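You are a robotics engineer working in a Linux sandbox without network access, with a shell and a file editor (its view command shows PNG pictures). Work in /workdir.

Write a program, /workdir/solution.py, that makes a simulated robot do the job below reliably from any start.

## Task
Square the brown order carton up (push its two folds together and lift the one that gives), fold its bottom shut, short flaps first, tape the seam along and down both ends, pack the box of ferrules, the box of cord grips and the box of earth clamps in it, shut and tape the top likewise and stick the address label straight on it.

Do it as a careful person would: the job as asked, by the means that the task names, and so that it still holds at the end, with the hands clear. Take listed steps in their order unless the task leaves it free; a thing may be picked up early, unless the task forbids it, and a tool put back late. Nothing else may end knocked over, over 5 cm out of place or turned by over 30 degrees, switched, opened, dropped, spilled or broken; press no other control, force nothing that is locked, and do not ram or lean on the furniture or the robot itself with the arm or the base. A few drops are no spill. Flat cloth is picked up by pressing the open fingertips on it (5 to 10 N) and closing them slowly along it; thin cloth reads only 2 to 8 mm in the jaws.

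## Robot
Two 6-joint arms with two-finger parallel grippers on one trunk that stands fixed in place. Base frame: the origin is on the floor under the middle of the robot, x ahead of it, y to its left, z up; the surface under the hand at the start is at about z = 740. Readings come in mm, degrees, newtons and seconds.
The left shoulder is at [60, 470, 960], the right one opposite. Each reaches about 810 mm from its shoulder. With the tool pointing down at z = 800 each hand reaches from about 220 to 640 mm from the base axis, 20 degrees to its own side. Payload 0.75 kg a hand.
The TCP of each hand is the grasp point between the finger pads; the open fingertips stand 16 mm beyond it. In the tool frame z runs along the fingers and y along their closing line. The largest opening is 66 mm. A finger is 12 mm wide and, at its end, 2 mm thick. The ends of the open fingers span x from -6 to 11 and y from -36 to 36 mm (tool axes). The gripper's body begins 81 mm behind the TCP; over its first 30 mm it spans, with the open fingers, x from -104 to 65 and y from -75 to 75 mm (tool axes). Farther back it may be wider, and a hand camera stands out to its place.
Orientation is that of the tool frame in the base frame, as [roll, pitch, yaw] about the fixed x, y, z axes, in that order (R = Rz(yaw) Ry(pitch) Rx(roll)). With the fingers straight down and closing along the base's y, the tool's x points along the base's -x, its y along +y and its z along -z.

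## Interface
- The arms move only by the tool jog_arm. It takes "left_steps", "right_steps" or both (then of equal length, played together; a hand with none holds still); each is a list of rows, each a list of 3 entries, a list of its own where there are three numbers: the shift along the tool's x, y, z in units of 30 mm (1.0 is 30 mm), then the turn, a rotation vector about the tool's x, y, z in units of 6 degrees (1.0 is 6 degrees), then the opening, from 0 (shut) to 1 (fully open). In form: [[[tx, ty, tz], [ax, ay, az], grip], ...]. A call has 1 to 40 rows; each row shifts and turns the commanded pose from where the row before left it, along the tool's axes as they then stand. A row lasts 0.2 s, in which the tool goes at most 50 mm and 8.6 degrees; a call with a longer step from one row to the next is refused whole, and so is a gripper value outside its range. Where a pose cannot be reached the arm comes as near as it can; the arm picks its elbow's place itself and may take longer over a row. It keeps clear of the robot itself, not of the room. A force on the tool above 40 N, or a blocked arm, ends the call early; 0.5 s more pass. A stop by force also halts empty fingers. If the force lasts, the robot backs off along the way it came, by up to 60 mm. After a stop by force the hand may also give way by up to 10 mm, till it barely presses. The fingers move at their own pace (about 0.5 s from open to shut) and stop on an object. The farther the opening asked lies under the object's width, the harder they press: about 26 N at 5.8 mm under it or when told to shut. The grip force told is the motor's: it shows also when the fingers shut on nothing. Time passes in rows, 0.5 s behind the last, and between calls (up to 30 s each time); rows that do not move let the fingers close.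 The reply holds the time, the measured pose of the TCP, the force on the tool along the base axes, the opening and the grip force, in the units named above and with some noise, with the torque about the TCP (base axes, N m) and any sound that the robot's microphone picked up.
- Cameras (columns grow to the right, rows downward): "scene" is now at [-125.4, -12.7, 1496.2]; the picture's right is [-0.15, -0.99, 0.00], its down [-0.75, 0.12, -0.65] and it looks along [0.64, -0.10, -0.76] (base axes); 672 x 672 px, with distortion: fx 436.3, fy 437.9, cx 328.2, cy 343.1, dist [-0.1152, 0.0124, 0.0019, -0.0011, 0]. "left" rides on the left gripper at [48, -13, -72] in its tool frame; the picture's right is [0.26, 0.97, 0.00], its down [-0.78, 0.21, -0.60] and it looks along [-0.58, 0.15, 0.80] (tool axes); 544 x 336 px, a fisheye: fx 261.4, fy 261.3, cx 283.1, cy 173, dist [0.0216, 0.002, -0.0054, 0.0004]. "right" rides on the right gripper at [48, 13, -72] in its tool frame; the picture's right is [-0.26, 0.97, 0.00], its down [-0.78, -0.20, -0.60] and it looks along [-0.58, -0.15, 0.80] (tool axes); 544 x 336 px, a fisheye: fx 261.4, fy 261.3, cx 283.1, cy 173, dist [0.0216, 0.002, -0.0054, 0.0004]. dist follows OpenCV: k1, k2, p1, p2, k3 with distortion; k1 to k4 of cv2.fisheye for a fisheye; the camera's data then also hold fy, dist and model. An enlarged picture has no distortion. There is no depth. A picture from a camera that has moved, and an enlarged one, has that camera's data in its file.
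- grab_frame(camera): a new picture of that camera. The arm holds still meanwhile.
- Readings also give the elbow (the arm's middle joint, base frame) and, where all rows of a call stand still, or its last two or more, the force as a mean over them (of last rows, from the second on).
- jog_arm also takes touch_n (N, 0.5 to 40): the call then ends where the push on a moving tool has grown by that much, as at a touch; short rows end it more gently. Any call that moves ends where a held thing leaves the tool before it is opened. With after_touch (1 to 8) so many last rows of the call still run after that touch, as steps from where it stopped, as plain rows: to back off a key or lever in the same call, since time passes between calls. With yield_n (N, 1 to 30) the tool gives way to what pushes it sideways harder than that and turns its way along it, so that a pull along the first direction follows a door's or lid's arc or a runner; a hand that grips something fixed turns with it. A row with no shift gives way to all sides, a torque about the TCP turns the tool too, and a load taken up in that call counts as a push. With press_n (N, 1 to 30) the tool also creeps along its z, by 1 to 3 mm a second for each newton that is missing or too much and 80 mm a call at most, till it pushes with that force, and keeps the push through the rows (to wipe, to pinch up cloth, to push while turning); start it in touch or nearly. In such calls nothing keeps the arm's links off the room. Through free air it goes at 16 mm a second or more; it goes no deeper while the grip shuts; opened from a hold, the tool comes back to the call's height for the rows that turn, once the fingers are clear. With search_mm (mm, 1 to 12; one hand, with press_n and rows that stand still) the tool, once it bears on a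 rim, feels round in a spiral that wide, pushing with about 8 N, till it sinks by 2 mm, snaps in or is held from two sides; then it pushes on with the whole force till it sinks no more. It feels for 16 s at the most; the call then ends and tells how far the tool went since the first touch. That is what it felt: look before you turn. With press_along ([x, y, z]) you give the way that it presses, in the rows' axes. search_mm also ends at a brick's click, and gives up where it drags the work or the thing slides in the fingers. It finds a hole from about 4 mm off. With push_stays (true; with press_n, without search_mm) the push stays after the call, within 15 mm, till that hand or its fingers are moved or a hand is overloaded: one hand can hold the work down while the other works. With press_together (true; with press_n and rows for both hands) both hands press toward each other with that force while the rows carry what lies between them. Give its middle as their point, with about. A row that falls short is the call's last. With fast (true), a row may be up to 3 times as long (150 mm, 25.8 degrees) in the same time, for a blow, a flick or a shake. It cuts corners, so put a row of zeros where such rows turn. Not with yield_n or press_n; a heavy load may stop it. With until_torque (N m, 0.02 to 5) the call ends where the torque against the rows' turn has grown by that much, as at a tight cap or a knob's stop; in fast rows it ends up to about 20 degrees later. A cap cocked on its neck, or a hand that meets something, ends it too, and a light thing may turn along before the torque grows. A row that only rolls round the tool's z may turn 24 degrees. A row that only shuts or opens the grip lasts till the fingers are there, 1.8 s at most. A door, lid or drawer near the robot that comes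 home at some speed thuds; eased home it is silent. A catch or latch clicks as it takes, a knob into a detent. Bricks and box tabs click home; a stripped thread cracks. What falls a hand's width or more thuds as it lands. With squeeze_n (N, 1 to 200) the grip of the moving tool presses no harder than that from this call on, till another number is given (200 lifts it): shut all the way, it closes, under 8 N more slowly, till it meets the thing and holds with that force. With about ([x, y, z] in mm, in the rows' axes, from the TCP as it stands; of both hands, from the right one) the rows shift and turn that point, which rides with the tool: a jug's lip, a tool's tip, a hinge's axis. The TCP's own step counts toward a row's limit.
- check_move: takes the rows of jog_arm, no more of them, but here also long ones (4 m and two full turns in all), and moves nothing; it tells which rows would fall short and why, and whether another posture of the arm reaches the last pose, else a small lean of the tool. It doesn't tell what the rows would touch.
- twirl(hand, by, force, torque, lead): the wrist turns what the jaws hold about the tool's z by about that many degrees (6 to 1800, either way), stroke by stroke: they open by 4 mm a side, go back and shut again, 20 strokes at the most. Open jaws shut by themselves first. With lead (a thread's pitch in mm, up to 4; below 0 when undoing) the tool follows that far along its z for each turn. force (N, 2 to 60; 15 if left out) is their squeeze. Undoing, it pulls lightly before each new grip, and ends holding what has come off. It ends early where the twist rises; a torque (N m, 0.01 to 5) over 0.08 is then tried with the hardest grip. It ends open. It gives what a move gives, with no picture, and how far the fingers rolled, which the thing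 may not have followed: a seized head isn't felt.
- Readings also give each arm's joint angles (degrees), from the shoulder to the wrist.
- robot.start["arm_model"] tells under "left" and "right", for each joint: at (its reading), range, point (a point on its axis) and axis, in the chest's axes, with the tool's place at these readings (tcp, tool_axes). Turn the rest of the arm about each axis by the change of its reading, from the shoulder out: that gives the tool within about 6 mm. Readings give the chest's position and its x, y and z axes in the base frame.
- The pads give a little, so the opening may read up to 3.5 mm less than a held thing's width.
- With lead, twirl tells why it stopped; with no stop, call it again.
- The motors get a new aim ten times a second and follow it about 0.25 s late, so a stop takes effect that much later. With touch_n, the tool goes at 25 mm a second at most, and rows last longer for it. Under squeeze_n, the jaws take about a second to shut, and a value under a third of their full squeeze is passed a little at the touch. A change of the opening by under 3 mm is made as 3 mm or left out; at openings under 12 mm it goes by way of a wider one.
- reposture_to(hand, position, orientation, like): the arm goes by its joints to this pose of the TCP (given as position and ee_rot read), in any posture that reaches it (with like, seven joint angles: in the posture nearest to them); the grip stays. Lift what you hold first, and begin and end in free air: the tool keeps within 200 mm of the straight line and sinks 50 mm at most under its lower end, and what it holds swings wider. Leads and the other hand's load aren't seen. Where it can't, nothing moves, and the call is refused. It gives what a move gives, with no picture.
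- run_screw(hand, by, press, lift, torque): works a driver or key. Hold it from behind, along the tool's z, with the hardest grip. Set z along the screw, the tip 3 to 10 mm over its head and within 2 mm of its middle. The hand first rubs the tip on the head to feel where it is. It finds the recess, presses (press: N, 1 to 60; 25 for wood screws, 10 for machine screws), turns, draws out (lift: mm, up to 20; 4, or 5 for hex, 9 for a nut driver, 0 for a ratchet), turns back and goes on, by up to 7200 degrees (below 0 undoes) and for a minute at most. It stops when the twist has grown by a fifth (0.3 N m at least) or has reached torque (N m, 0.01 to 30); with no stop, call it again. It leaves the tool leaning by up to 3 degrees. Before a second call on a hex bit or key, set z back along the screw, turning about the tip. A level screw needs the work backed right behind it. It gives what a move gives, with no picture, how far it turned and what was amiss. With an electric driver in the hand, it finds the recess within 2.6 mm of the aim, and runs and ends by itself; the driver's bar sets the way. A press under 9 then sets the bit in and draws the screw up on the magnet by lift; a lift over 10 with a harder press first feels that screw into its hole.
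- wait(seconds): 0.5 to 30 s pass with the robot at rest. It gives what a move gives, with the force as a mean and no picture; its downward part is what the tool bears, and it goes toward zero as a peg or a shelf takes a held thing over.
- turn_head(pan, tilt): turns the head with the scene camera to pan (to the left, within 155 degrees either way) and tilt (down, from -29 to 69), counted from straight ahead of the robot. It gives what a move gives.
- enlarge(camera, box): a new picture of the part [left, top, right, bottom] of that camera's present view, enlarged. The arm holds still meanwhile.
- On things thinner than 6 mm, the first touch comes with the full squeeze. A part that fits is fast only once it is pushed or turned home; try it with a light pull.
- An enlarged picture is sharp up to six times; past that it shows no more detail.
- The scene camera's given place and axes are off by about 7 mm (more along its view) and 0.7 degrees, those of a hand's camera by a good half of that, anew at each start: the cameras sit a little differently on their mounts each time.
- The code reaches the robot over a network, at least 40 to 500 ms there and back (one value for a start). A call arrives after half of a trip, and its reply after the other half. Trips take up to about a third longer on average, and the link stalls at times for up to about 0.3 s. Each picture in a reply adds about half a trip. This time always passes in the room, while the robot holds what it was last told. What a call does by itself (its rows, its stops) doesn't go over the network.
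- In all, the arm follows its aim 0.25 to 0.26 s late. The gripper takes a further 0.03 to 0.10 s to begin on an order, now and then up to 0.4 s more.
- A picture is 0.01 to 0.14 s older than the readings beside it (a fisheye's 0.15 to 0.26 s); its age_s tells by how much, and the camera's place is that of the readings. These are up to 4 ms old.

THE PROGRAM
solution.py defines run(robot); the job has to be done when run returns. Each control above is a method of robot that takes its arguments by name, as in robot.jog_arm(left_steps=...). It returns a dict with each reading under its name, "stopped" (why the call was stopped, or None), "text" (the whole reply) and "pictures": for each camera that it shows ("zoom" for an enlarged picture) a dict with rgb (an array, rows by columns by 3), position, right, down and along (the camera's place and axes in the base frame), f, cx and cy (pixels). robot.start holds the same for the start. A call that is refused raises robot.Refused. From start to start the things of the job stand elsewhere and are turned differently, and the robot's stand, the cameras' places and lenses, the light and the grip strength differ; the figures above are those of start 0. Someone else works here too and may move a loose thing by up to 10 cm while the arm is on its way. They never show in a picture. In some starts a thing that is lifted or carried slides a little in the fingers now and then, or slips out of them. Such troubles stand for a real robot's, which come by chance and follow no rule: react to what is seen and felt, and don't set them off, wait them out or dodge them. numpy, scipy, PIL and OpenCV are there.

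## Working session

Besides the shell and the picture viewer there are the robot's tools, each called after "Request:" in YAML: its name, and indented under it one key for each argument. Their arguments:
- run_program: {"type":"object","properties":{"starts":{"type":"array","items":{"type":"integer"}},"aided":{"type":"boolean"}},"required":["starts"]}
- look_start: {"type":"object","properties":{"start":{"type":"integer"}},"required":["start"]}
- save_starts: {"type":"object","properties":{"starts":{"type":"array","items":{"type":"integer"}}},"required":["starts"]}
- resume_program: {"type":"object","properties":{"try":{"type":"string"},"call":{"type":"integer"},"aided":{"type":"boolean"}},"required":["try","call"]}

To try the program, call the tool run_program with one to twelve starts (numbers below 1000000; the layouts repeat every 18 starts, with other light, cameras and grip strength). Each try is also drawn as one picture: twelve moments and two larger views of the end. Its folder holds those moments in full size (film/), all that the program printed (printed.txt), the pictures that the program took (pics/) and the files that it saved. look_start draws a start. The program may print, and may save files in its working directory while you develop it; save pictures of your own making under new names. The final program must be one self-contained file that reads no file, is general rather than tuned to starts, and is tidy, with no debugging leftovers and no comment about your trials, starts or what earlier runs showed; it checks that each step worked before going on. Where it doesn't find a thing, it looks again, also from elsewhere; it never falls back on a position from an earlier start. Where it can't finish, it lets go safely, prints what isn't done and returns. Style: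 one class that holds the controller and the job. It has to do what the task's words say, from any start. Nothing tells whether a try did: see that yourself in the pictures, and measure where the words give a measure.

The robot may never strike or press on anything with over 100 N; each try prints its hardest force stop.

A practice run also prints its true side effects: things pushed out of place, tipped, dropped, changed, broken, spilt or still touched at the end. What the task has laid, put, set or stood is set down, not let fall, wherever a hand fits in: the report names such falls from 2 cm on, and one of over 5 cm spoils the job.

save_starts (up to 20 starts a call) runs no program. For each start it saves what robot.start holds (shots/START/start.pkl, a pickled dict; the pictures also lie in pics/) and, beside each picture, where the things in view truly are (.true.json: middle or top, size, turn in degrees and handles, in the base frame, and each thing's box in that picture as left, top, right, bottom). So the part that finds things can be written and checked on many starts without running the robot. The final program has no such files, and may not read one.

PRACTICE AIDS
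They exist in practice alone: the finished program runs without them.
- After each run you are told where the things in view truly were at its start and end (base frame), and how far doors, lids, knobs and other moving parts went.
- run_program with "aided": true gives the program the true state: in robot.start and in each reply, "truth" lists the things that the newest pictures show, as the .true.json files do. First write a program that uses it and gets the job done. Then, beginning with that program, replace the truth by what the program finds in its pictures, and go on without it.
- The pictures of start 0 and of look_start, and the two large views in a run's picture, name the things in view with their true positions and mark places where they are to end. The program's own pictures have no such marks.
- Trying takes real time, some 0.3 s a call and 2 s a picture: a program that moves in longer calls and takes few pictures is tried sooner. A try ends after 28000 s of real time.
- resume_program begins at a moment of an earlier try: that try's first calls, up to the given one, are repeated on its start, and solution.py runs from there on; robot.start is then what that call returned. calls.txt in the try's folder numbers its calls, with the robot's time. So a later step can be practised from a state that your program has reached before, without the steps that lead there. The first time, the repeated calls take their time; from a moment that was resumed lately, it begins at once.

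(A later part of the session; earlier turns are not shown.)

View /workdir/v/m1.png

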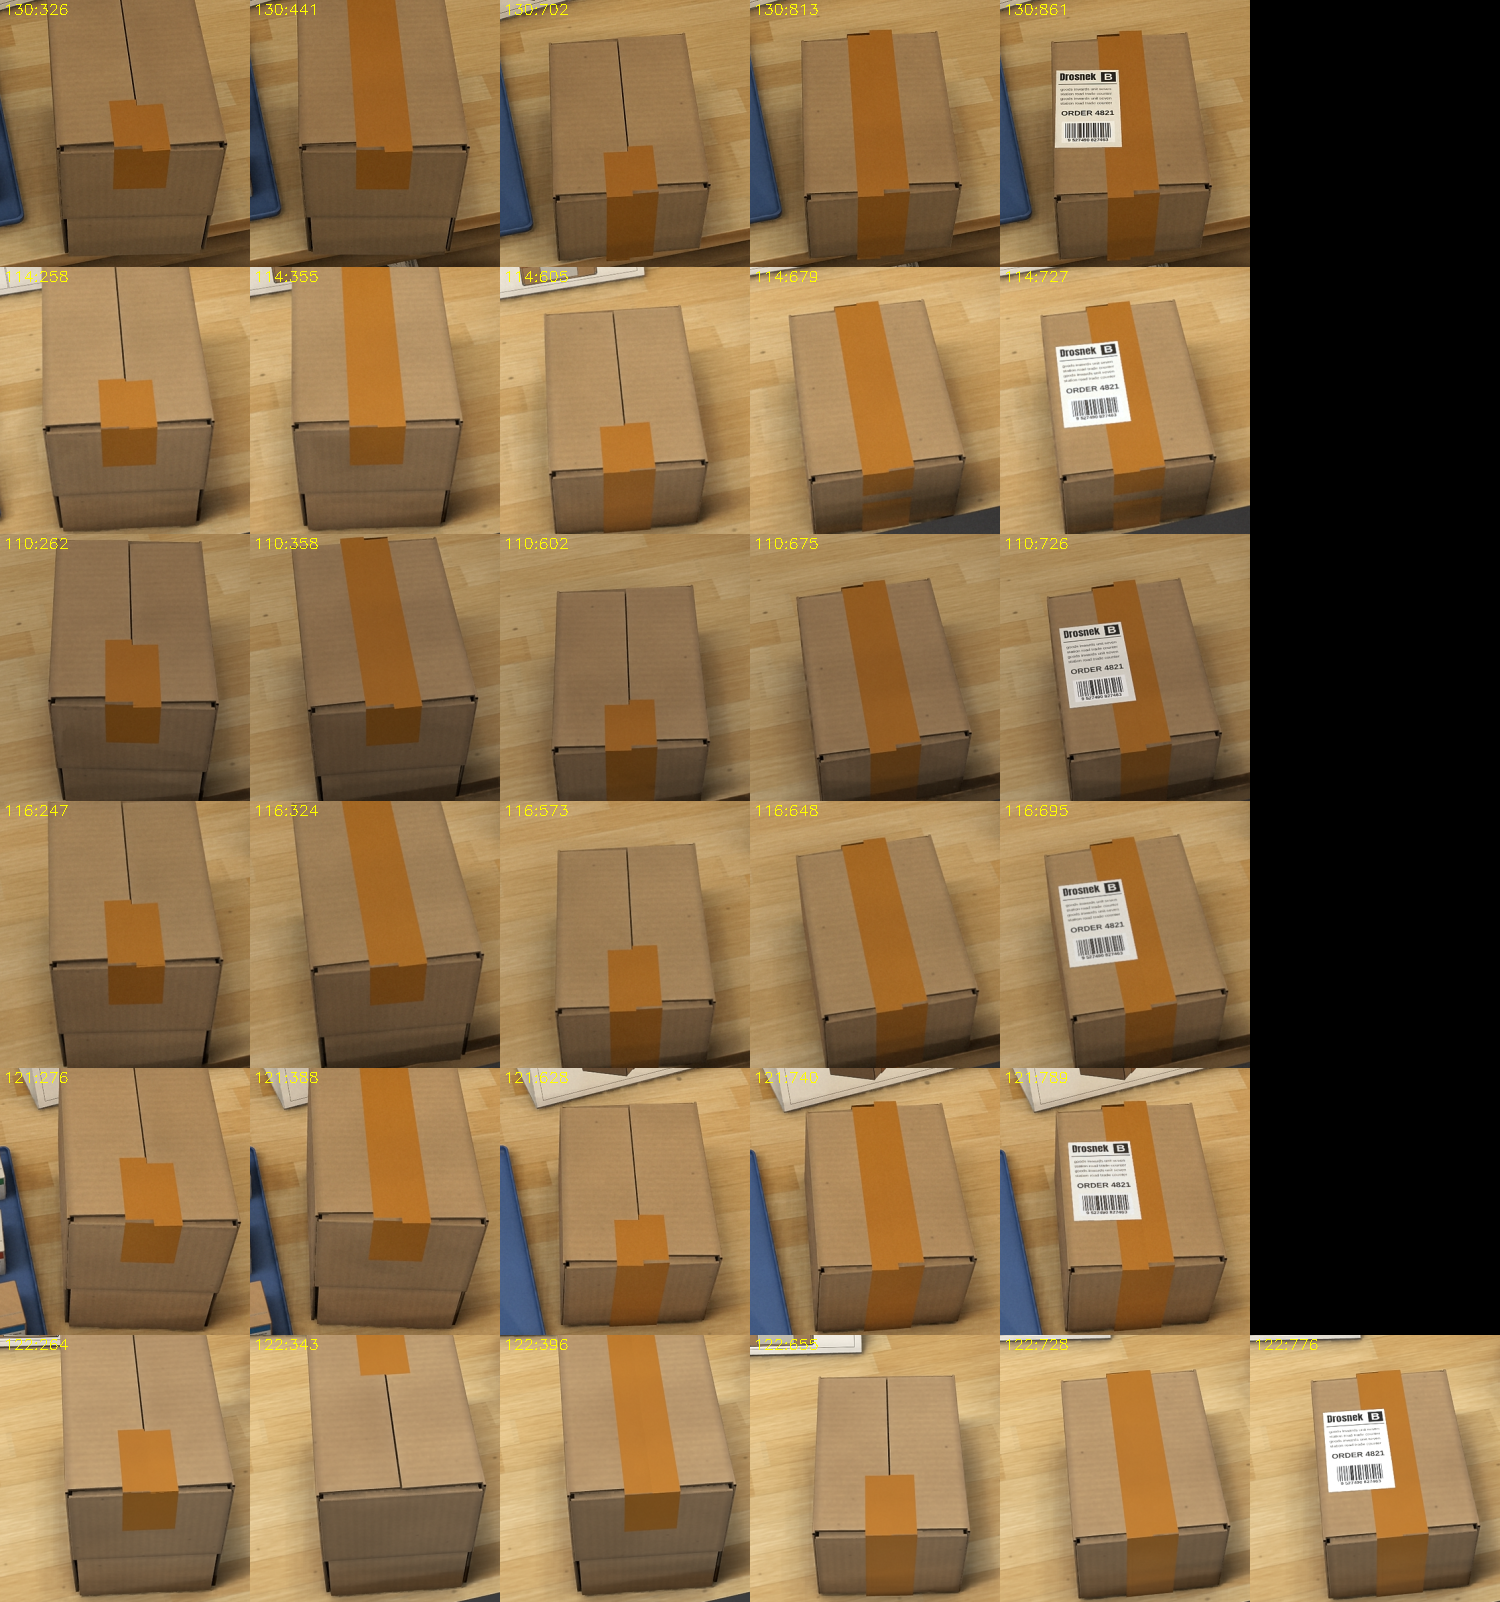

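View /workdir/v/m.png

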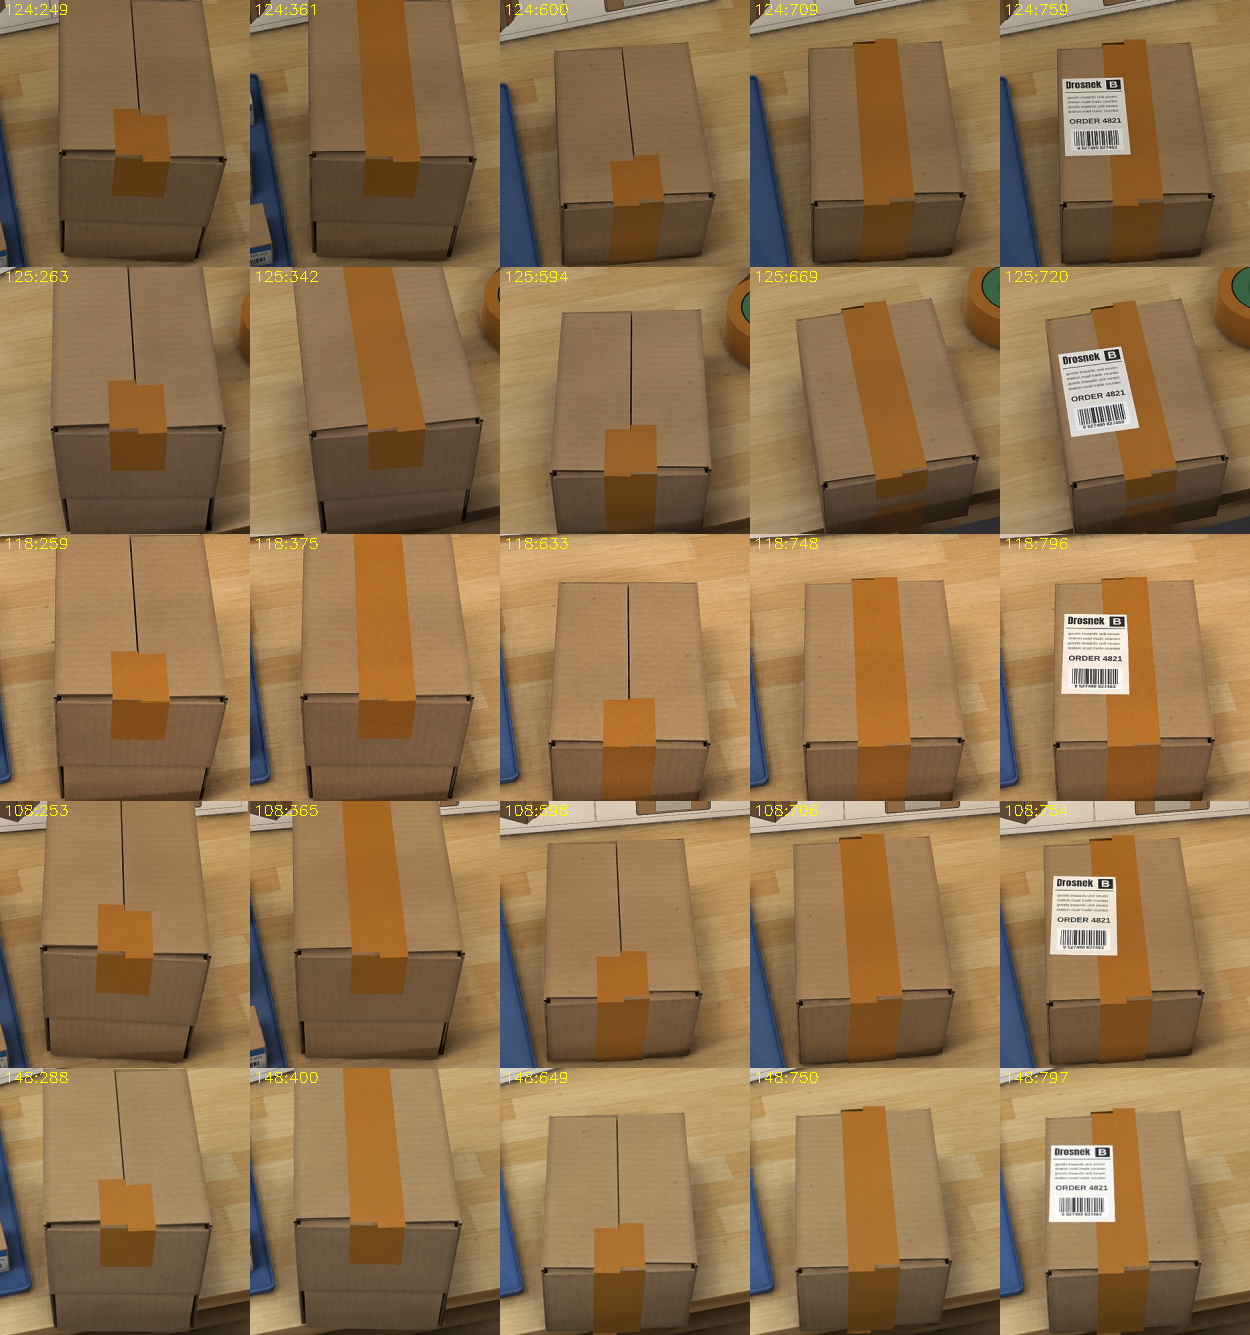

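```bash
cd /workdir && cmp job.py solution.py && echo same && wc -l solution.py && python3 -c "import ast;ast.parse(open('solution.py').read());print('parses')" && grep -n "open(\|pickle\|truth\|imwrite\|\.save(" solution.py | head -20; ls runs | tail -15
```

```text
same
1901 solution.py
parses
108_start94
109_start112
109_start94
110_start108
110_start110
110_start114
110_start116
110_start118
110_start121
110_start122
110_start123
110_start124
110_start125
110_start130
110_start148
```

```bash
cd /workdir && grep -n "#" solution.py | head -80; cat v/ver.py
```

```text
302:    # ------------------------------------------------------------------ moving the arms
452:    # ------------------------------------------------------------------ free ways
559:    # ------------------------------------------------------------------ pictures and calibration
727:    # ------------------------------------------------------------------ finding things
994:    # ------------------------------------------------------------------ squaring the carton up
1124:    # ------------------------------------------------------------------ folding the flaps
1261:    # ------------------------------------------------------------------ taping
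1449:    # ------------------------------------------------------------------ turning and shifting the carton
1572:    # ------------------------------------------------------------------ packing
1743:    # ------------------------------------------------------------------ the label
1843:    # ------------------------------------------------------------------ the job
"""montage of the picture after every tape stroke and the last carton picture"""
import sys,glob,json,numpy as np,cv2
sys.path.insert(0,'/workdir')
rows=[]
W=int(sys.argv[1])
for run in sys.argv[2:]:
    z=sorted(glob.glob(f'/workdir/runs/{run}/pics/*_zoom.png'),key=lambda f:int(f.split('/')[-1].split('_')[0]))
    n=[int(f.split('/')[-1].split('_')[0]) for f in z]; C=[]
    for f in z:
        j=json.load(open(f[:-4]+'.json')); p=np.array(j['position']); h,w=cv2.imread(f).shape[:2] if not C else (h,w)
        a=np.array(j['along'])+np.array(j['right'])*(w/2-j['cx'])/j['f']+np.array(j['down'])*(h/2-j['cy'])/j['f']; C.append(p+a*(800-p[2])/a[2])
    pick=[]
    for i in range(8,len(z)-1):
        if n[i]-n[i-1]>=28 and C[i][1]<-300 and n[i]>150:
            k=i
            while k<len(z)-1 and np.linalg.norm(C[k]-C[i])<60: k+=1
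            pick.append(k)
    pick.append(len(z)-2)
    ims=[]
    for k in pick:
        im=cv2.imread(z[k]); h,w=im.shape[:2]; im=im[int(h*.22):int(h*.82),int(w*.22):int(w*.78)]
        im=cv2.resize(im,(W,int(W*im.shape[0]/im.shape[1])),interpolation=cv2.INTER_AREA); cv2.putText(im,f'{run.split("start")[1]}:{n[k]}',(3,14),0,0.5,(0,255,255),1); ims.append(im)
    print(run,[n[k] for k in pick]); rows.append(np.hstack([cv2.resize(i,(W,ims[0].shape[0])) for i in ims]))
w=max(r.shape[1] for r in rows)
cv2.imwrite('/workdir/v/m.png',np.vstack([cv2.copyMakeBorder(r,0,0,0,w-r.shape[1],0) for r in rows]))
```

Request:
run_program:
  starts: [159,163,165,167,151,153,155,156,177,158,164,178]
  aided: false

```text
start 159: the program ran to its end; ended at 1790 s after 717 calls; force stops 0; side effects: none; picture: runs/111_start159/film.png
truly, at the start (base frame, mm): box of ferrules middle [364.0, 34.0, 765.0], turned 1.0 degrees; brown order carton inside top [473.0, -144.0, 813.0], turned -102.0 degrees; box of cord grips middle [367.0, 126.0, 766.0], turned -6.0 degrees; box of earth clamps middle [371.0, 218.0, 764.0], turned 0.0 degrees; address label middle [555.0, 249.0, 815.0], turned -101.0 degrees; brown order carton left bottom flap middle [443.0, -106.0, 748.0], turned to 0.0 degrees (shut 90.0, open 0.0); brown order carton front bottom flap middle [433.0, -135.0, 742.0], turned to 0.0 degrees (shut 90.0, open 0.0); order tray middle [367.0, 126.0, 745.0], turned -2.0 degrees; brown order carton back bottom flap middle [403.0, -272.0, 751.0], turned to 0.0 degrees (shut 90.0, open 0.0); brown order carton left wall middle [528.0, -125.0, 748.0], turned to 2.0 degrees (shut 90.0, open 0.0); brown order carton back wall middle [492.0, -291.0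, 751.0], turned to 178.0 degrees (shut 90.0, open 0.0); label feeder middle [587.0, 243.0, 777.0], turned -101.0 degrees; brown order carton left top flap middle [614.0, -144.0, 748.0], turned to 0.0 degrees (shut 90.0, open 0.0); brown order carton front top flap middle [611.0, -174.0, 742.0], turned to 0.0 degrees (shut 90.0, open 0.0); brown order carton back top flap middle [582.0, -311.0, 751.0], turned to 0.0 degrees (shut 90.0, open 0.0)
truly, at the end (base frame, mm): brown order carton middle [356.0, -100.0, 797.0], turned -6.0 degrees; box of ferrules middle [423.0, -196.0, 768.0], turned -95.0 degrees; brown order carton inside top [348.0, -171.0, 748.0], turned -6.0 degrees; box of cord grips middle [366.0, -195.0, 768.0], turned -95.0 degrees; box of earth clamps middle [301.0, -178.0, 767.0], turned -93.0 degrees; address label middle [353.0, -140.0, 855.0], turned -97.0 degrees; brown order carton back top flap middle [348.0, -208.0, 853.0], turned to 89.6 degrees (shut 90.0, open 0.0); green tape gun middle [443.0, -508.0, 769.0], turned 7.0 degrees; brown order carton back wall middle [344.0, -243.0, 797.0], turned to 91.6 degrees (shut 90.0, open 0.0); brown order carton left top flap middle [285.0, -163.0, 849.0], turned to 90.3 degrees (shut 90.0, open 0.0); brown order carton right top flap middle [416.0, -180.0, 849.0], turned to 90.1 degrees (shut 90.0, open 0.0); brown order carton front top flap middle [352.0, -135.0, 853.0], turned to 90.4 degrees (shut 90.0, open 0.0); brown order carton left wall middle [249.0, -160.0, 797.0], turned to 88.4 degrees (shut 90.0, open 0.0); brown order carton right wall middle [451.0, -183.0, 797.0], turned to 88.4 degrees (shut 90.0, open 0.0); brown order carton back bottom flap middle [348.0, -208.0, 742.0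], turned to 90.0 degrees (shut 90.0, open 0.0); orange work t-shirt middle [623.0, 469.0, 780.0], its own corners (two of the hem, then the upper outer ends) [[501.0, 472.0, 742.0], [632.0, 481.0, 742.0], [525.0, 356.0, 749.0], [538.0, 533.0, 741.0]], the middle of its top edge [738.0, 443.0, 745.0], 14% lying open
truly, parts that move: brown order carton left bottom flap turns from 90 (shut) to 0 (open) degrees: 0 at the start, 0 to 161.5 on the way, 89.7 at the end; brown order carton front bottom flap turns from 90 (shut) to 0 (open) degrees: 0 at the start, 0 to 90.6 on the way, 90 at the end; brown order carton back bottom flap turns from 90 (shut) to 0 (open) degrees: 0 at the start, -9.6 to 91.2 on the way, 90 at the end; brown order carton left wall turns from 90 (shut) to 0 (open) degrees: 2 at the start, 2 to 135.1 on the way, 88.4 at the end; brown order carton back wall turns from 90 (shut) to 0 (open) degrees: 178 at the start, 45 to 178 on the way, 91.6 at the end; brown order carton left top flap turns from 90 (shut) to 0 (open) degrees: 0 at the start, -0.1 to 149.9 on the way, 90.3 at the end; brown order carton front top flap turns from 90 (shut) to 0 (open) degrees: 0 at the start, -8.3 to 90.9 on the way, 90.4 at the end; brown order carton back top flap turns from 90 (shut) to 0 (open) degrees: 0 at the start, -0.7 to 90.5 on the way, 89.6 at the end
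The carton is packed, taped and labelled.

start 163: the program ran to its end; ended at 1414 s after 657 calls; force stops 0; side effects: none; picture: runs/111_start163/film.png
truly, at the start (base frame, mm): brown order carton middle [436.0, -50.0, 742.0], turned -93.0 degrees; box of ferrules middle [349.0, 165.0, 765.0], turned -87.0 degrees; brown order carton inside top [386.0, -48.0, 813.0], turned -93.0 degrees; box of cord grips middle [441.0, 165.0, 766.0], turned -94.0 degrees; box of earth clamps middle [533.0, 165.0, 764.0], turned -88.0 degrees; address label middle [519.0, 340.0, 815.0], turned -106.0 degrees; order tray middle [441.0, 165.0, 745.0], turned -90.0 degrees; brown order carton left bottom flap middle [350.0, -16.0, 748.0], turned to 0.0 degrees (shut 90.0, open 0.0); brown order carton front bottom flap middle [345.0, -46.0, 742.0], turned to 0.0 degrees (shut 90.0, open 0.0); label feeder middle [551.0, 331.0, 777.0], turned -106.0 degrees; brown order carton back bottom flap middle [338.0, -186.0, 751.0], turned to 0.0 degrees (shut 90.0, open 0.0); brown order carton left wall middle [437.0, -20.0, 748.0], turned to 2.0 degrees (shut 90.0, open 0.0); brown order carton back wall middle [429.0, -190.0, 751.0], turned to 178.0 degrees (shut 90.0, open 0.0); brown order carton left top flap middle [525.0, -24.0, 748.0], turned to 0.0 degrees (shut 90.0, open 0.0); brown order carton front top flap middle [527.0, -55.0, 742.0], turned to 0.0 degrees (shut 90.0, open 0.0); brown order carton back top flap middle [521.0, -194.0, 751.0], turned to 0.0 degrees (shut 90.0, open 0.0)
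truly, at the end (base frame, mm): brown order carton middle [347.0, -82.0, 797.0], turned -8.0 degrees; box of ferrules middle [414.0, -151.0, 768.0], turned 83.0 degrees; brown order carton inside top [337.0, -153.0, 748.0], turned -8.0 degrees; box of cord grips middle [357.0, -140.0, 768.0], turned 84.0 degrees; box of earth clamps middle [292.0, -144.0, 767.0], turned 83.0 degrees; address label middle [346.0, -122.0, 855.0], turned -99.0 degrees; brown order carton back top flap middle [335.0, -189.0, 853.0], turned to 89.7 degrees (shut 90.0, open 0.0); green tape gun middle [455.0, -390.0, 769.0], turned 15.0 degrees; brown order carton back wall middle [330.0, -224.0, 797.0], turned to 91.2 degrees (shut 90.0, open 0.0); brown order carton right top flap middle [404.0, -163.0, 848.0], turned to 91.7 degrees (shut 90.0, open 0.0); brown order carton left top flap middle [273.0, -143.0, 847.0], turned to 92.8 degrees (shut 90.0, open 0.0); brown order carton front top flap middle [342.0, -117.0, 853.0], turned to 90.5 degrees (shut 90.0, open 0.0); label feeder middle [551.0, 331.0, 777.0], turned -106.0 degrees; brown order carton right wall middle [439.0, -167.0, 797.0], turned to 88.8 degrees (shut 90.0, open 0.0); brown order carton left wall middle [238.0, -139.0, 797.0], turned to 88.8 degrees (shut 90.0, open 0.0); brown order carton back bottom flap middle [335.0, -189.0, 742.0], turned to 90.0 degrees (shut 90.0, open 0.0)
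truly, parts that move: brown order carton left bottom flap turns from 90 (shut) to 0 (open) degrees: 0 at the start, 0 to 157.6 on the way, 89.7 at the end; brown order carton front bottom flap turns from 90 (shut) to 0 (open) degrees: 0 at the start, 0 to 90.8 on the way, 90 at the end; brown order carton back bottom flap turns from 90 (shut) to 0 (open) degrees: 0 at the start, -11 to 91.2 on the way, 90 at the end; brown order carton left wall turns from 90 (shut) to 0 (open) degrees: 2 at the start, 2 to 135 on the way, 88.8 at the end; brown order carton back wall turns from 90 (shut) to 0 (open) degrees: 178 at the start, 45 to 178 on the way, 91.2 at the end; brown order carton left top flap turns from 90 (shut) to 0 (open) degrees: 0 at the start, -4.4 to 150.1 on the way, 92.8 at the end; brown order carton front top flap turns from 90 (shut) to 0 (open) degrees: 0 at the start, 0 to 90.9 on the way, 90.5 at the end; brown order carton back top flap turns from 90 (shut) to 0 (open) degrees: 0 at the start, 0 to 90.6 on the way, 89.7 at the end
The carton is packed, taped and labelled.

start 165: the program ran to its end; ended at 1651 s after 706 calls; force stops 0; side effects: none; picture: runs/111_start165/film.png
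truly, at the start (base frame, mm): brown order carton middle [385.0, -100.0, 742.0], turned -75.0 degrees; box of ferrules middle [299.0, 115.0, 765.0], turned -87.0 degrees; brown order carton inside top [337.0, -113.0, 813.0], turned -75.0 degrees; box of cord grips middle [391.0, 115.0, 766.0], turned -94.0 degrees; box of earth clamps middle [483.0, 115.0, 764.0], turned -88.0 degrees; address label middle [470.0, 266.0, 815.0], turned -87.0 degrees; order tray middle [391.0, 115.0, 745.0], turned -90.0 degrees; brown order carton left bottom flap middle [293.0, -93.0, 748.0], turned to 0.0 degrees (shut 90.0, open 0.0); brown order carton left wall middle [377.0, -71.0, 748.0], turned to 2.0 degrees (shut 90.0, open 0.0); brown order carton front bottom flap middle [297.0, -124.0, 742.0], turned to 0.0 degrees (shut 90.0, open 0.0); brown order carton left top flap middle [462.0, -48.0, 748.0], turned to 0.0 degrees (shut 90.0, open 0.0); brown order carton back bottom flap middle [333.0, -259.0, 751.0], turned to 0.0 degrees (shut 90.0, open 0.0); brown order carton back wall middle [421.0, -235.0, 751.0], turned to 178.0 degrees (shut 90.0, open 0.0); brown order carton front top flap middle [473.0, -76.0, 742.0], turned to 0.0 degrees (shut 90.0, open 0.0); label feeder middle [503.0, 268.0, 777.0], turned -87.0 degrees; brown order carton back top flap middle [510.0, -211.0, 751.0], turned to 0.0 degrees (shut 90.0, open 0.0)
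truly, at the end (base frame, mm): brown order carton middle [386.0, -81.0, 797.0], turned -13.0 degrees; box of ferrules middle [444.0, -158.0, 768.0], turned 77.0 degrees; brown order carton inside top [370.0, -151.0, 748.0], turned -13.0 degrees; box of cord grips middle [388.0, -137.0, 768.0], turned 78.0 degrees; box of earth clamps middle [326.0, -135.0, 767.0], turned 76.0 degrees; address label middle [380.0, -121.0, 855.0], turned -104.0 degrees; brown order carton back top flap middle [364.0, -187.0, 853.0], turned to 89.8 degrees (shut 90.0, open 0.0); brown order carton back wall middle [356.0, -221.0, 797.0], turned to 90.7 degrees (shut 90.0, open 0.0); green tape gun middle [507.0, -466.0, 769.0], turned 4.0 degrees; brown order carton right top flap middle [435.0, -166.0, 848.0], turned to 91.0 degrees (shut 90.0, open 0.0); brown order carton left top flap middle [307.0, -136.0, 848.0], turned to 91.4 degrees (shut 90.0, open 0.0); orange work t-shirt middle [573.0, 519.0, 780.0], its own corners (two of the hem, then the upper outer ends) [[451.0, 522.0, 742.0], [582.0, 531.0, 742.0], [475.0, 406.0, 749.0], [488.0, 583.0, 741.0]], the middle of its top edge [688.0, 493.0, 745.0], 14% lying open; label feeder middle [503.0, 268.0, 777.0], turned -87.0 degrees; brown order carton front top flap middle [378.0, -116.0, 853.0], turned to 90.4 degrees (shut 90.0, open 0.0); brown order carton right wall middle [470.0, -174.0, 797.0], turned to 89.3 degrees (shut 90.0, open 0.0); brown order carton back bottom flap middle [364.0, -187.0, 742.0], turned to 90.0 degrees (shut 90.0, open 0.0)
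truly, parts that move: brown order carton left bottom flap turns from 90 (shut) to 0 (open) degrees: 0 at the start, 0 to 161.4 on the way, 89.7 at the end; brown order carton left wall turns from 90 (shut) to 0 (open) degrees: 2 at the start, 2 to 135 on the way, 89.3 at the end; brown order carton front bottom flap turns from 90 (shut) to 0 (open) degrees: 0 at the start, 0 to 91.2 on the way, 90 at the end; brown order carton left top flap turns from 90 (shut) to 0 (open) degrees: 0 at the start, -1.1 to 150.1 on the way, 91.4 at the end; brown order carton back bottom flap turns from 90 (shut) to 0 (open) degrees: 0 at the start, -10.8 to 91.7 on the way, 90 at the end; brown order carton back wall turns from 90 (shut) to 0 (open) degrees: 178 at the start, 45 to 178 on the way, 90.7 at the end; brown order carton front top flap turns from 90 (shut) to 0 (open) degrees: 0 at the start, -0.8 to 91.1 on the way, 90.4 at the end; brown order carton back top flap turns from 90 (shut) to 0 (open) degrees: 0 at the start, -1.5 to 90.8 on the way, 89.8 at the end
The carton is packed, taped and labelled.

start 167: the program ran to its end; ended at 1381 s after 666 calls; force stops 0; side effects: none; picture: runs/111_start167/film.png
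truly, at the start (base frame, mm): box of ferrules middle [562.0, 168.0, 765.0], turned 92.0 degrees; brown order carton inside top [427.0, -36.0, 813.0], turned -110.0 degrees; box of cord grips middle [470.0, 170.0, 766.0], turned 85.0 degrees; box of earth clamps middle [378.0, 173.0, 764.0], turned 91.0 degrees; address label middle [459.0, 330.0, 815.0], turned -90.0 degrees; brown order carton back bottom flap middle [340.0, -154.0, 751.0], turned to 0.0 degrees (shut 90.0, open 0.0); brown order carton front bottom flap middle [387.0, -22.0, 742.0], turned to 0.0 degrees (shut 90.0, open 0.0); brown order carton left bottom flap middle [401.0, 5.0, 748.0], turned to 0.0 degrees (shut 90.0, open 0.0); brown order carton back wall middle [427.0, -184.0, 751.0], turned to 178.0 degrees (shut 90.0, open 0.0); order tray middle [470.0, 170.0, 745.0], turned 89.0 degrees; label feeder middle [492.0, 330.0, 777.0], turned -90.0 degrees; brown order carton left wall middle [483.0, -24.0, 748.0], turned to 2.0 degrees (shut 90.0, open 0.0); brown order carton back top flap middle [513.0, -215.0, 751.0], turned to 0.0 degrees (shut 90.0, open 0.0); brown order carton left top flap middle [566.0, -53.0, 748.0], turned to 0.0 degrees (shut 90.0, open 0.0); brown order carton front top flap middle [559.0, -83.0, 742.0], turned to 0.0 degrees (shut 90.0, open 0.0)
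truly, at the end (base frame, mm): brown order carton middle [331.0, -73.0, 797.0], turned -5.0 degrees; box of ferrules middle [398.0, -143.0, 768.0], turned -95.0 degrees; brown order carton inside top [325.0, -145.0, 748.0], turned -5.0 degrees; box of cord grips middle [339.0, -130.0, 768.0], turned -95.0 degrees; box of earth clamps middle [280.0, -134.0, 767.0], turned -92.0 degrees; address label middle [330.0, -109.0, 855.0], turned -95.0 degrees; green tape gun middle [449.0, -427.0, 769.0], turned 3.0 degrees; brown order carton back top flap middle [328.0, -181.0, 853.0], turned to 89.4 degrees (shut 90.0, open 0.0); label feeder middle [492.0, 330.0, 777.0], turned -90.0 degrees; brown order carton back wall middle [325.0, -217.0, 797.0], turned to 92.7 degrees (shut 90.0, open 0.0); brown order carton right top flap middle [394.0, -153.0, 849.0], turned to 90.0 degrees (shut 90.0, open 0.0); brown order carton left top flap middle [262.0, -138.0, 849.0], turned to 90.0 degrees (shut 90.0, open 0.0); orange work t-shirt middle [572.0, 569.0, 780.0], its own corners (two of the hem, then the upper outer ends) [[451.0, 572.0, 742.0], [582.0, 581.0, 742.0], [475.0, 456.0, 749.0], [487.0, 633.0, 741.0]], the middle of its top edge [688.0, 543.0, 745.0], 14% lying open; brown order carton front top flap middle [328.0, -109.0, 853.0], turned to 90.4 degrees (shut 90.0, open 0.0); brown order carton left wall middle [227.0, -137.0, 797.0], turned to 87.3 degrees (shut 90.0, open 0.0); brown order carton back bottom flap middle [328.0, -181.0, 742.0], turned to 90.0 degrees (shut 90.0, open 0.0)
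truly, parts that move: brown order carton back bottom flap turns from 90 (shut) to 0 (open) degrees: 0 at the start, -11.2 to 90.9 on the way, 90 at the end; brown order carton front bottom flap turns from 90 (shut) to 0 (open) degrees: 0 at the start, 0 to 90.5 on the way, 90 at the end; brown order carton left bottom flap turns from 90 (shut) to 0 (open) degrees: 0 at the start, 0 to 163.8 on the way, 89.7 at the end; brown order carton back wall turns from 90 (shut) to 0 (open) degrees: 178 at the start, 45 to 178 on the way, 92.7 at the end; brown order carton left wall turns from 90 (shut) to 0 (open) degrees: 2 at the start, 2 to 135 on the way, 87.3 at the end; brown order carton back top flap turns from 90 (shut) to 0 (open) degrees: 0 at the start, -1.5 to 90.3 on the way, 89.4 at the end; brown order carton left top flap turns from 90 (shut) to 0 (open) degrees: 0 at the start, -3.7 to 150.4 on the way, 90 at the end; brown order carton front top flap turns from 90 (shut) to 0 (open) degrees: 0 at the start, 0 to 90.5 on the way, 90.4 at the end
a hand was stopped
The carton is packed, taped and labelled.

start 151: the program ran to its end; ended at 1549 s after 654 calls; force stops 0; side effects: none; picture: runs/111_start151/film.png
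truly, at the start (base frame, mm): box of ferrules middle [299.0, 65.0, 765.0], turned -87.0 degrees; brown order carton inside top [399.0, -138.0, 813.0], turned -95.0 degrees; box of cord grips middle [391.0, 65.0, 766.0], turned -94.0 degrees; box of earth clamps middle [483.0, 65.0, 764.0], turned -88.0 degrees; address label middle [477.0, 228.0, 815.0], turned -87.0 degrees; brown order carton back bottom flap middle [346.0, -274.0, 751.0], turned to 0.0 degrees (shut 90.0, open 0.0); brown order carton front bottom flap middle [357.0, -134.0, 742.0], turned to 0.0 degrees (shut 90.0, open 0.0); brown order carton left bottom flap middle [364.0, -104.0, 748.0], turned to 0.0 degrees (shut 90.0, open 0.0); brown order carton back wall middle [437.0, -281.0, 751.0], turned to 178.0 degrees (shut 90.0, open 0.0); brown order carton left wall middle [451.0, -112.0, 748.0], turned to 2.0 degrees (shut 90.0, open 0.0); brown order carton back top flap middle [528.0, -289.0, 751.0], turned to 0.0 degrees (shut 90.0, open 0.0); brown order carton front top flap middle [539.0, -149.0, 742.0], turned to 0.0 degrees (shut 90.0, open 0.0); brown order carton left top flap middle [538.0, -119.0, 748.0], turned to 0.0 degrees (shut 90.0, open 0.0); order tray middle [391.0, 65.0, 745.0], turned -90.0 degrees; label feeder middle [510.0, 229.0, 777.0], turned -87.0 degrees; carton leaflet middle [743.0, -149.0, 873.0], turned -84.0 degrees
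truly, at the end (base frame, mm): brown order carton middle [346.0, -71.0, 797.0], turned -7.0 degrees; box of ferrules middle [412.0, -165.0, 768.0], turned 85.0 degrees; brown order carton inside top [338.0, -142.0, 748.0], turned -7.0 degrees; box of cord grips middle [355.0, -163.0, 768.0], turned 85.0 degrees; box of earth clamps middle [291.0, -149.0, 767.0], turned -94.0 degrees; address label middle [340.0, -110.0, 855.0], turned -97.0 degrees; green tape gun middle [418.0, -531.0, 769.0], turned 1.0 degrees; brown order carton back top flap middle [338.0, -178.0, 853.0], turned to 89.6 degrees (shut 90.0, open 0.0); brown order carton back wall middle [333.0, -214.0, 797.0], turned to 91.8 degrees (shut 90.0, open 0.0); brown order carton right top flap middle [405.0, -151.0, 849.0], turned to 90.5 degrees (shut 90.0, open 0.0); brown order carton left top flap middle [274.0, -133.0, 848.0], turned to 91.1 degrees (shut 90.0, open 0.0); orange work t-shirt middle [573.0, 469.0, 780.0], its own corners (two of the hem, then the upper outer ends) [[451.0, 472.0, 742.0], [582.0, 481.0, 742.0], [475.0, 356.0, 749.0], [488.0, 533.0, 741.0]], the middle of its top edge [688.0, 443.0, 745.0], 14% lying open; brown order carton front top flap middle [342.0, -106.0, 853.0], turned to 90.4 degrees (shut 90.0, open 0.0); brown order carton left wall middle [239.0, -130.0, 797.0], turned to 88.2 degrees (shut 90.0, open 0.0); label feeder middle [510.0, 229.0, 777.0], turned -87.0 degrees; brown order carton back bottom flap middle [338.0, -178.0, 742.0], turned to 90.0 degrees (shut 90.0, open 0.0)
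truly, parts that move: brown order carton back bottom flap turns from 90 (shut) to 0 (open) degrees: 0 at the start, -10.5 to 91.1 on the way, 90 at the end; brown order carton front bottom flap turns from 90 (shut) to 0 (open) degrees: 0 at the start, -0.1 to 90.6 on the way, 90 at the end; brown order carton left bottom flap turns from 90 (shut) to 0 (open) degrees: 0 at the start, 0 to 163.7 on the way, 89.7 at the end; brown order carton back wall turns from 90 (shut) to 0 (open) degrees: 178 at the start, 45 to 178 on the way, 91.8 at the end; brown order carton left wall turns from 90 (shut) to 0 (open) degrees: 2 at the start, 2 to 135.1 on the way, 88.2 at the end; brown order carton back top flap turns from 90 (shut) to 0 (open) degrees: 0 at the start, -0.7 to 90.5 on the way, 89.6 at the end; brown order carton front top flap turns from 90 (shut) to 0 (open) degrees: 0 at the start, -9 to 90.8 on the way, 90.4 at the end; brown order carton left top flap turns from 90 (shut) to 0 (open) degrees: 0 at the start, 0 to 150.3 on the way, 91.1 at the end
The carton is packed, taped and labelled.

start 153: the program ran to its end; ended at 1573 s after 711 calls; force stops 0; side effects: none; picture: runs/111_start153/film.png
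truly, at the start (base frame, mm): brown order carton middle [414.0, -98.0, 742.0], turned -88.0 degrees; box of ferrules middle [299.0, 115.0, 765.0], turned -87.0 degrees; brown order carton inside top [365.0, -99.0, 813.0], turned -88.0 degrees; box of cord grips middle [391.0, 115.0, 766.0], turned -94.0 degrees; box of earth clamps middle [483.0, 115.0, 764.0], turned -88.0 degrees; address label middle [495.0, 262.0, 815.0], turned -91.0 degrees; order tray middle [391.0, 115.0, 745.0], turned -90.0 degrees; brown order carton left bottom flap middle [326.0, -70.0, 748.0], turned to 0.0 degrees (shut 90.0, open 0.0); brown order carton back bottom flap middle [327.0, -240.0, 751.0], turned to 0.0 degrees (shut 90.0, open 0.0); brown order carton front bottom flap middle [323.0, -100.0, 742.0], turned to 0.0 degrees (shut 90.0, open 0.0); brown order carton left wall middle [413.0, -67.0, 748.0], turned to 2.0 degrees (shut 90.0, open 0.0); brown order carton back wall middle [419.0, -237.0, 751.0], turned to 178.0 degrees (shut 90.0, open 0.0); label feeder middle [528.0, 262.0, 777.0], turned -91.0 degrees; brown order carton left top flap middle [501.0, -65.0, 748.0], turned to 0.0 degrees (shut 90.0, open 0.0); brown order carton back top flap middle [510.0, -235.0, 751.0], turned to 0.0 degrees (shut 90.0, open 0.0); brown order carton front top flap middle [506.0, -95.0, 742.0], turned to 0.0 degrees (shut 90.0, open 0.0)
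truly, at the end (base frame, mm): brown order carton middle [340.0, -75.0, 797.0], turned -4.0 degrees; box of ferrules middle [411.0, -142.0, 768.0], turned 86.0 degrees; brown order carton inside top [336.0, -147.0, 748.0], turned -4.0 degrees; box of cord grips middle [354.0, -133.0, 768.0], turned 86.0 degrees; box of earth clamps middle [292.0, -137.0, 767.0], turned 88.0 degrees; address label middle [341.0, -109.0, 855.0], turned -101.0 degrees; green tape gun middle [465.0, -471.0, 769.0], turned 13.0 degrees; brown order carton back top flap middle [340.0, -183.0, 853.0], turned to 89.3 degrees (shut 90.0, open 0.0); brown order carton back wall middle [337.0, -219.0, 797.0], turned to 92.8 degrees (shut 90.0, open 0.0); brown order carton left top flap middle [273.0, -141.0, 849.0], turned to 90.0 degrees (shut 90.0, open 0.0); brown order carton right top flap middle [405.0, -153.0, 849.0], turned to 90.0 degrees (shut 90.0, open 0.0); orange work t-shirt middle [573.0, 519.0, 780.0], its own corners (two of the hem, then the upper outer ends) [[451.0, 522.0, 742.0], [582.0, 531.0, 742.0], [475.0, 406.0, 749.0], [488.0, 583.0, 741.0]], the middle of its top edge [688.0, 493.0, 745.0], 14% lying open; brown order carton front top flap middle [338.0, -111.0, 853.0], turned to 90.3 degrees (shut 90.0, open 0.0); label feeder middle [528.0, 262.0, 777.0], turned -91.0 degrees; brown order carton left wall middle [237.0, -140.0, 797.0], turned to 87.2 degrees (shut 90.0, open 0.0); brown order carton back bottom flap middle [340.0, -183.0, 742.0], turned to 90.0 degrees (shut 90.0, open 0.0)
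truly, parts that move: brown order carton left bottom flap turns from 90 (shut) to 0 (open) degrees: 0 at the start, 0 to 159.2 on the way, 89.7 at the end; brown order carton back bottom flap turns from 90 (shut) to 0 (open) degrees: 0 at the start, -9.3 to 90.8 on the way, 90 at the end; brown order carton front bottom flap turns from 90 (shut) to 0 (open) degrees: 0 at the start, 0 to 90.4 on the way, 90 at the end; brown order carton left wall turns from 90 (shut) to 0 (open) degrees: 2 at the start, 2 to 135.1 on the way, 87.2 at the end; brown order carton back wall turns from 90 (shut) to 0 (open) degrees: 178 at the start, 45 to 178 on the way, 92.8 at the end; brown order carton left top flap turns from 90 (shut) to 0 (open) degrees: 0 at the start, -3.6 to 150.2 on the way, 90 at the end; brown order carton back top flap turns from 90 (shut) to 0 (open) degrees: 0 at the start, -2.6 to 90.4 on the way, 89.3 at the end; brown order carton front top flap turns from 90 (shut) to 0 (open) degrees: 0 at the start, 0 to 90.4 on the way, 90.3 at the end
The carton is packed, taped and labelled.

start 155: the program ran to its end; ended at 1374 s after 651 calls; force stops 0; side effects: none; picture: runs/111_start155/film.png
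truly, at the start (base frame, mm): brown order carton middle [381.0, -2.0, 742.0], turned -110.0 degrees; box of ferrules middle [299.0, 215.0, 765.0], turned -87.0 degrees; brown order carton inside top [335.0, 15.0, 813.0], turned -110.0 degrees; box of cord grips middle [391.0, 215.0, 766.0], turned -94.0 degrees; box of earth clamps middle [483.0, 215.0, 764.0], turned -88.0 degrees; address label middle [508.0, 384.0, 815.0], turned -93.0 degrees; label feeder middle [541.0, 382.0, 777.0], turned -93.0 degrees; order tray middle [391.0, 215.0, 745.0], turned -90.0 degrees; brown order carton back bottom flap middle [247.0, -101.0, 751.0], turned to 0.0 degrees (shut 90.0, open 0.0); brown order carton back wall middle [332.0, -133.0, 751.0], turned to 178.0 degrees (shut 90.0, open 0.0); brown order carton front bottom flap middle [296.0, 30.0, 742.0], turned to 0.0 degrees (shut 90.0, open 0.0); brown order carton left bottom flap middle [310.0, 57.0, 748.0], turned to 0.0 degrees (shut 90.0, open 0.0); brown order carton left wall middle [392.0, 26.0, 748.0], turned to 2.0 degrees (shut 90.0, open 0.0); brown order carton back top flap middle [418.0, -165.0, 751.0], turned to 0.0 degrees (shut 90.0, open 0.0); brown order carton front top flap middle [467.0, -34.0, 742.0], turned to 0.0 degrees (shut 90.0, open 0.0); brown order carton left top flap middle [474.0, -4.0, 748.0], turned to 0.0 degrees (shut 90.0, open 0.0)
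truly, at the end (base frame, mm): brown order carton middle [340.0, -68.0, 797.0], turned -4.0 degrees; box of ferrules middle [412.0, -135.0, 768.0], turned 87.0 degrees; brown order carton inside top [335.0, -139.0, 748.0], turned -4.0 degrees; box of cord grips middle [353.0, -125.0, 768.0], turned 88.0 degrees; box of earth clamps middle [290.0, -131.0, 767.0], turned 90.0 degrees; address label middle [339.0, -107.0, 855.0], turned -96.0 degrees; green tape gun middle [421.0, -373.0, 769.0], turned 4.0 degrees; brown order carton back top flap middle [338.0, -176.0, 853.0], turned to 89.5 degrees (shut 90.0, open 0.0); brown order carton back wall middle [336.0, -211.0, 797.0], turned to 92.7 degrees (shut 90.0, open 0.0); brown order carton right top flap middle [404.0, -146.0, 849.0], turned to 90.0 degrees (shut 90.0, open 0.0); brown order carton left top flap middle [272.0, -133.0, 849.0], turned to 90.0 degrees (shut 90.0, open 0.0); label feeder middle [541.0, 382.0, 777.0], turned -93.0 degrees; brown order carton front top flap middle [337.0, -103.0, 853.0], turned to 90.3 degrees (shut 90.0, open 0.0); orange work t-shirt middle [573.0, 619.0, 780.0], its own corners (two of the hem, then the upper outer ends) [[451.0, 622.0, 742.0], [582.0, 631.0, 742.0], [475.0, 506.0, 749.0], [488.0, 683.0, 741.0]], the middle of its top edge [688.0, 593.0, 745.0], 14% lying open; order tray middle [391.0, 215.0, 745.0], turned -90.0 degrees; brown order carton left wall middle [236.0, -132.0, 797.0], turned to 87.3 degrees (shut 90.0, open 0.0)
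truly, parts that move: brown order carton back bottom flap turns from 90 (shut) to 0 (open) degrees: 0 at the start, -10.6 to 90.7 on the way, 90 at the end; brown order carton back wall turns from 90 (shut) to 0 (open) degrees: 178 at the start, 45 to 178 on the way, 92.7 at the end; brown order carton front bottom flap turns from 90 (shut) to 0 (open) degrees: 0 at the start, -1.4 to 90.4 on the way, 90 at the end; brown order carton left bottom flap turns from 90 (shut) to 0 (open) degrees: 0 at the start, 0 to 160 on the way, 89.7 at the end; brown order carton left wall turns from 90 (shut) to 0 (open) degrees: 2 at the start, 2 to 135 on the way, 87.3 at the end; brown order carton back top flap turns from 90 (shut) to 0 (open) degrees: 0 at the start, -1 to 90.4 on the way, 89.5 at the end; brown order carton front top flap turns from 90 (shut) to 0 (open) degrees: 0 at the start, 0 to 90.5 on the way, 90.3 at the end; brown order carton left top flap turns from 90 (shut) to 0 (open) degrees: 0 at the start, -1.4 to 150.1 on the way, 90 at the end
The carton is packed, taped and labelled.

start 156: the program ran to its end; ended at 1614 s after 734 calls; force stops 0; side effects: none; picture: runs/111_start156/film.png
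truly, at the start (base frame, mm): brown order carton middle [454.0, -141.0, 742.0], turned -79.0 degrees; box of ferrules middle [346.0, 65.0, 765.0], turned -87.0 degrees; brown order carton inside top [405.0, -150.0, 813.0], turned -79.0 degrees; box of cord grips middle [438.0, 64.0, 766.0], turned -94.0 degrees; box of earth clamps middle [530.0, 64.0, 764.0], turned -88.0 degrees; address label middle [511.0, 224.0, 815.0], turned -59.0 degrees; brown order carton front bottom flap middle [364.0, -157.0, 742.0], turned to 0.0 degrees (shut 90.0, open 0.0); brown order carton left bottom flap middle [363.0, -127.0, 748.0], turned to 0.0 degrees (shut 90.0, open 0.0); brown order carton back bottom flap middle [390.0, -295.0, 751.0], turned to 0.0 degrees (shut 90.0, open 0.0); brown order carton left wall middle [449.0, -111.0, 748.0], turned to 2.0 degrees (shut 90.0, open 0.0); order tray middle [438.0, 64.0, 745.0], turned -90.0 degrees; brown order carton back wall middle [480.0, -278.0, 751.0], turned to 178.0 degrees (shut 90.0, open 0.0); brown order carton left top flap middle [534.0, -95.0, 748.0], turned to 0.0 degrees (shut 90.0, open 0.0); brown order carton front top flap middle [544.0, -124.0, 742.0], turned to 0.0 degrees (shut 90.0, open 0.0); brown order carton back top flap middle [569.0, -261.0, 751.0], turned to 0.0 degrees (shut 90.0, open 0.0); label feeder middle [540.0, 242.0, 777.0], turned -59.0 degrees
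truly, at the end (base frame, mm): brown order carton middle [343.0, -85.0, 797.0], turned -5.0 degrees; box of ferrules middle [414.0, -178.0, 768.0], turned 87.0 degrees; brown order carton inside top [337.0, -156.0, 748.0], turned -5.0 degrees; box of cord grips middle [357.0, -176.0, 768.0], turned 87.0 degrees; box of earth clamps middle [293.0, -164.0, 767.0], turned -94.0 degrees; address label middle [343.0, -120.0, 855.0], turned -98.0 degrees; brown order carton back top flap middle [340.0, -193.0, 853.0], turned to 89.4 degrees (shut 90.0, open 0.0); green tape gun middle [473.0, -466.0, 769.0], turned 8.0 degrees; brown order carton back wall middle [337.0, -228.0, 797.0], turned to 92.7 degrees (shut 90.0, open 0.0); brown order carton right top flap middle [406.0, -164.0, 849.0], turned to 90.0 degrees (shut 90.0, open 0.0); brown order carton left top flap middle [274.0, -149.0, 849.0], turned to 90.0 degrees (shut 90.0, open 0.0); brown order carton front top flap middle [340.0, -120.0, 853.0], turned to 90.3 degrees (shut 90.0, open 0.0); brown order carton left wall middle [238.0, -148.0, 797.0], turned to 87.3 degrees (shut 90.0, open 0.0); brown order carton right wall middle [441.0, -166.0, 797.0], turned to 87.3 degrees (shut 90.0, open 0.0); brown order carton back bottom flap middle [340.0, -193.0, 742.0], turned to 90.0 degrees (shut 90.0, open 0.0); orange work t-shirt middle [623.0, 469.0, 780.0], its own corners (two of the hem, then the upper outer ends) [[501.0, 472.0, 742.0], [632.0, 481.0, 742.0], [525.0, 356.0, 749.0], [537.0, 534.0, 741.0]], the middle of its top edge [738.0, 443.0, 745.0], 14% lying open
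truly, parts that move: brown order carton front bottom flap turns from 90 (shut) to 0 (open) degrees: 0 at the start, 0 to 90.4 on the way, 90 at the end; brown order carton left bottom flap turns from 90 (shut) to 0 (open) degrees: 0 at the start, 0 to 165.1 on the way, 89.7 at the end; brown order carton back bottom flap turns from 90 (shut) to 0 (open) degrees: 0 at the start, -9.5 to 90.8 on the way, 90 at the end; brown order carton left wall turns from 90 (shut) to 0 (open) degrees: 2 at the start, 2 to 135 on the way, 87.3 at the end; brown order carton back wall turns from 90 (shut) to 0 (open) degrees: 178 at the start, 45 to 178 on the way, 92.7 at the end; brown order carton left top flap turns from 90 (shut) to 0 (open) degrees: 0 at the start, 0 to 150.2 on the way, 90 at the end; brown order carton front top flap turns from 90 (shut) to 0 (open) degrees: 0 at the start, -8.3 to 90.4 on the way, 90.3 at the end; brown order carton back top flap turns from 90 (shut) to 0 (open) degrees: 0 at the start, -1.1 to 90.4 on the way, 89.4 at the end
The carton is packed, taped and labelled.

start 177: the program ran to its end; ended at 1625 s after 721 calls; force stops 0; side effects: none; picture: runs/111_start177/film.png
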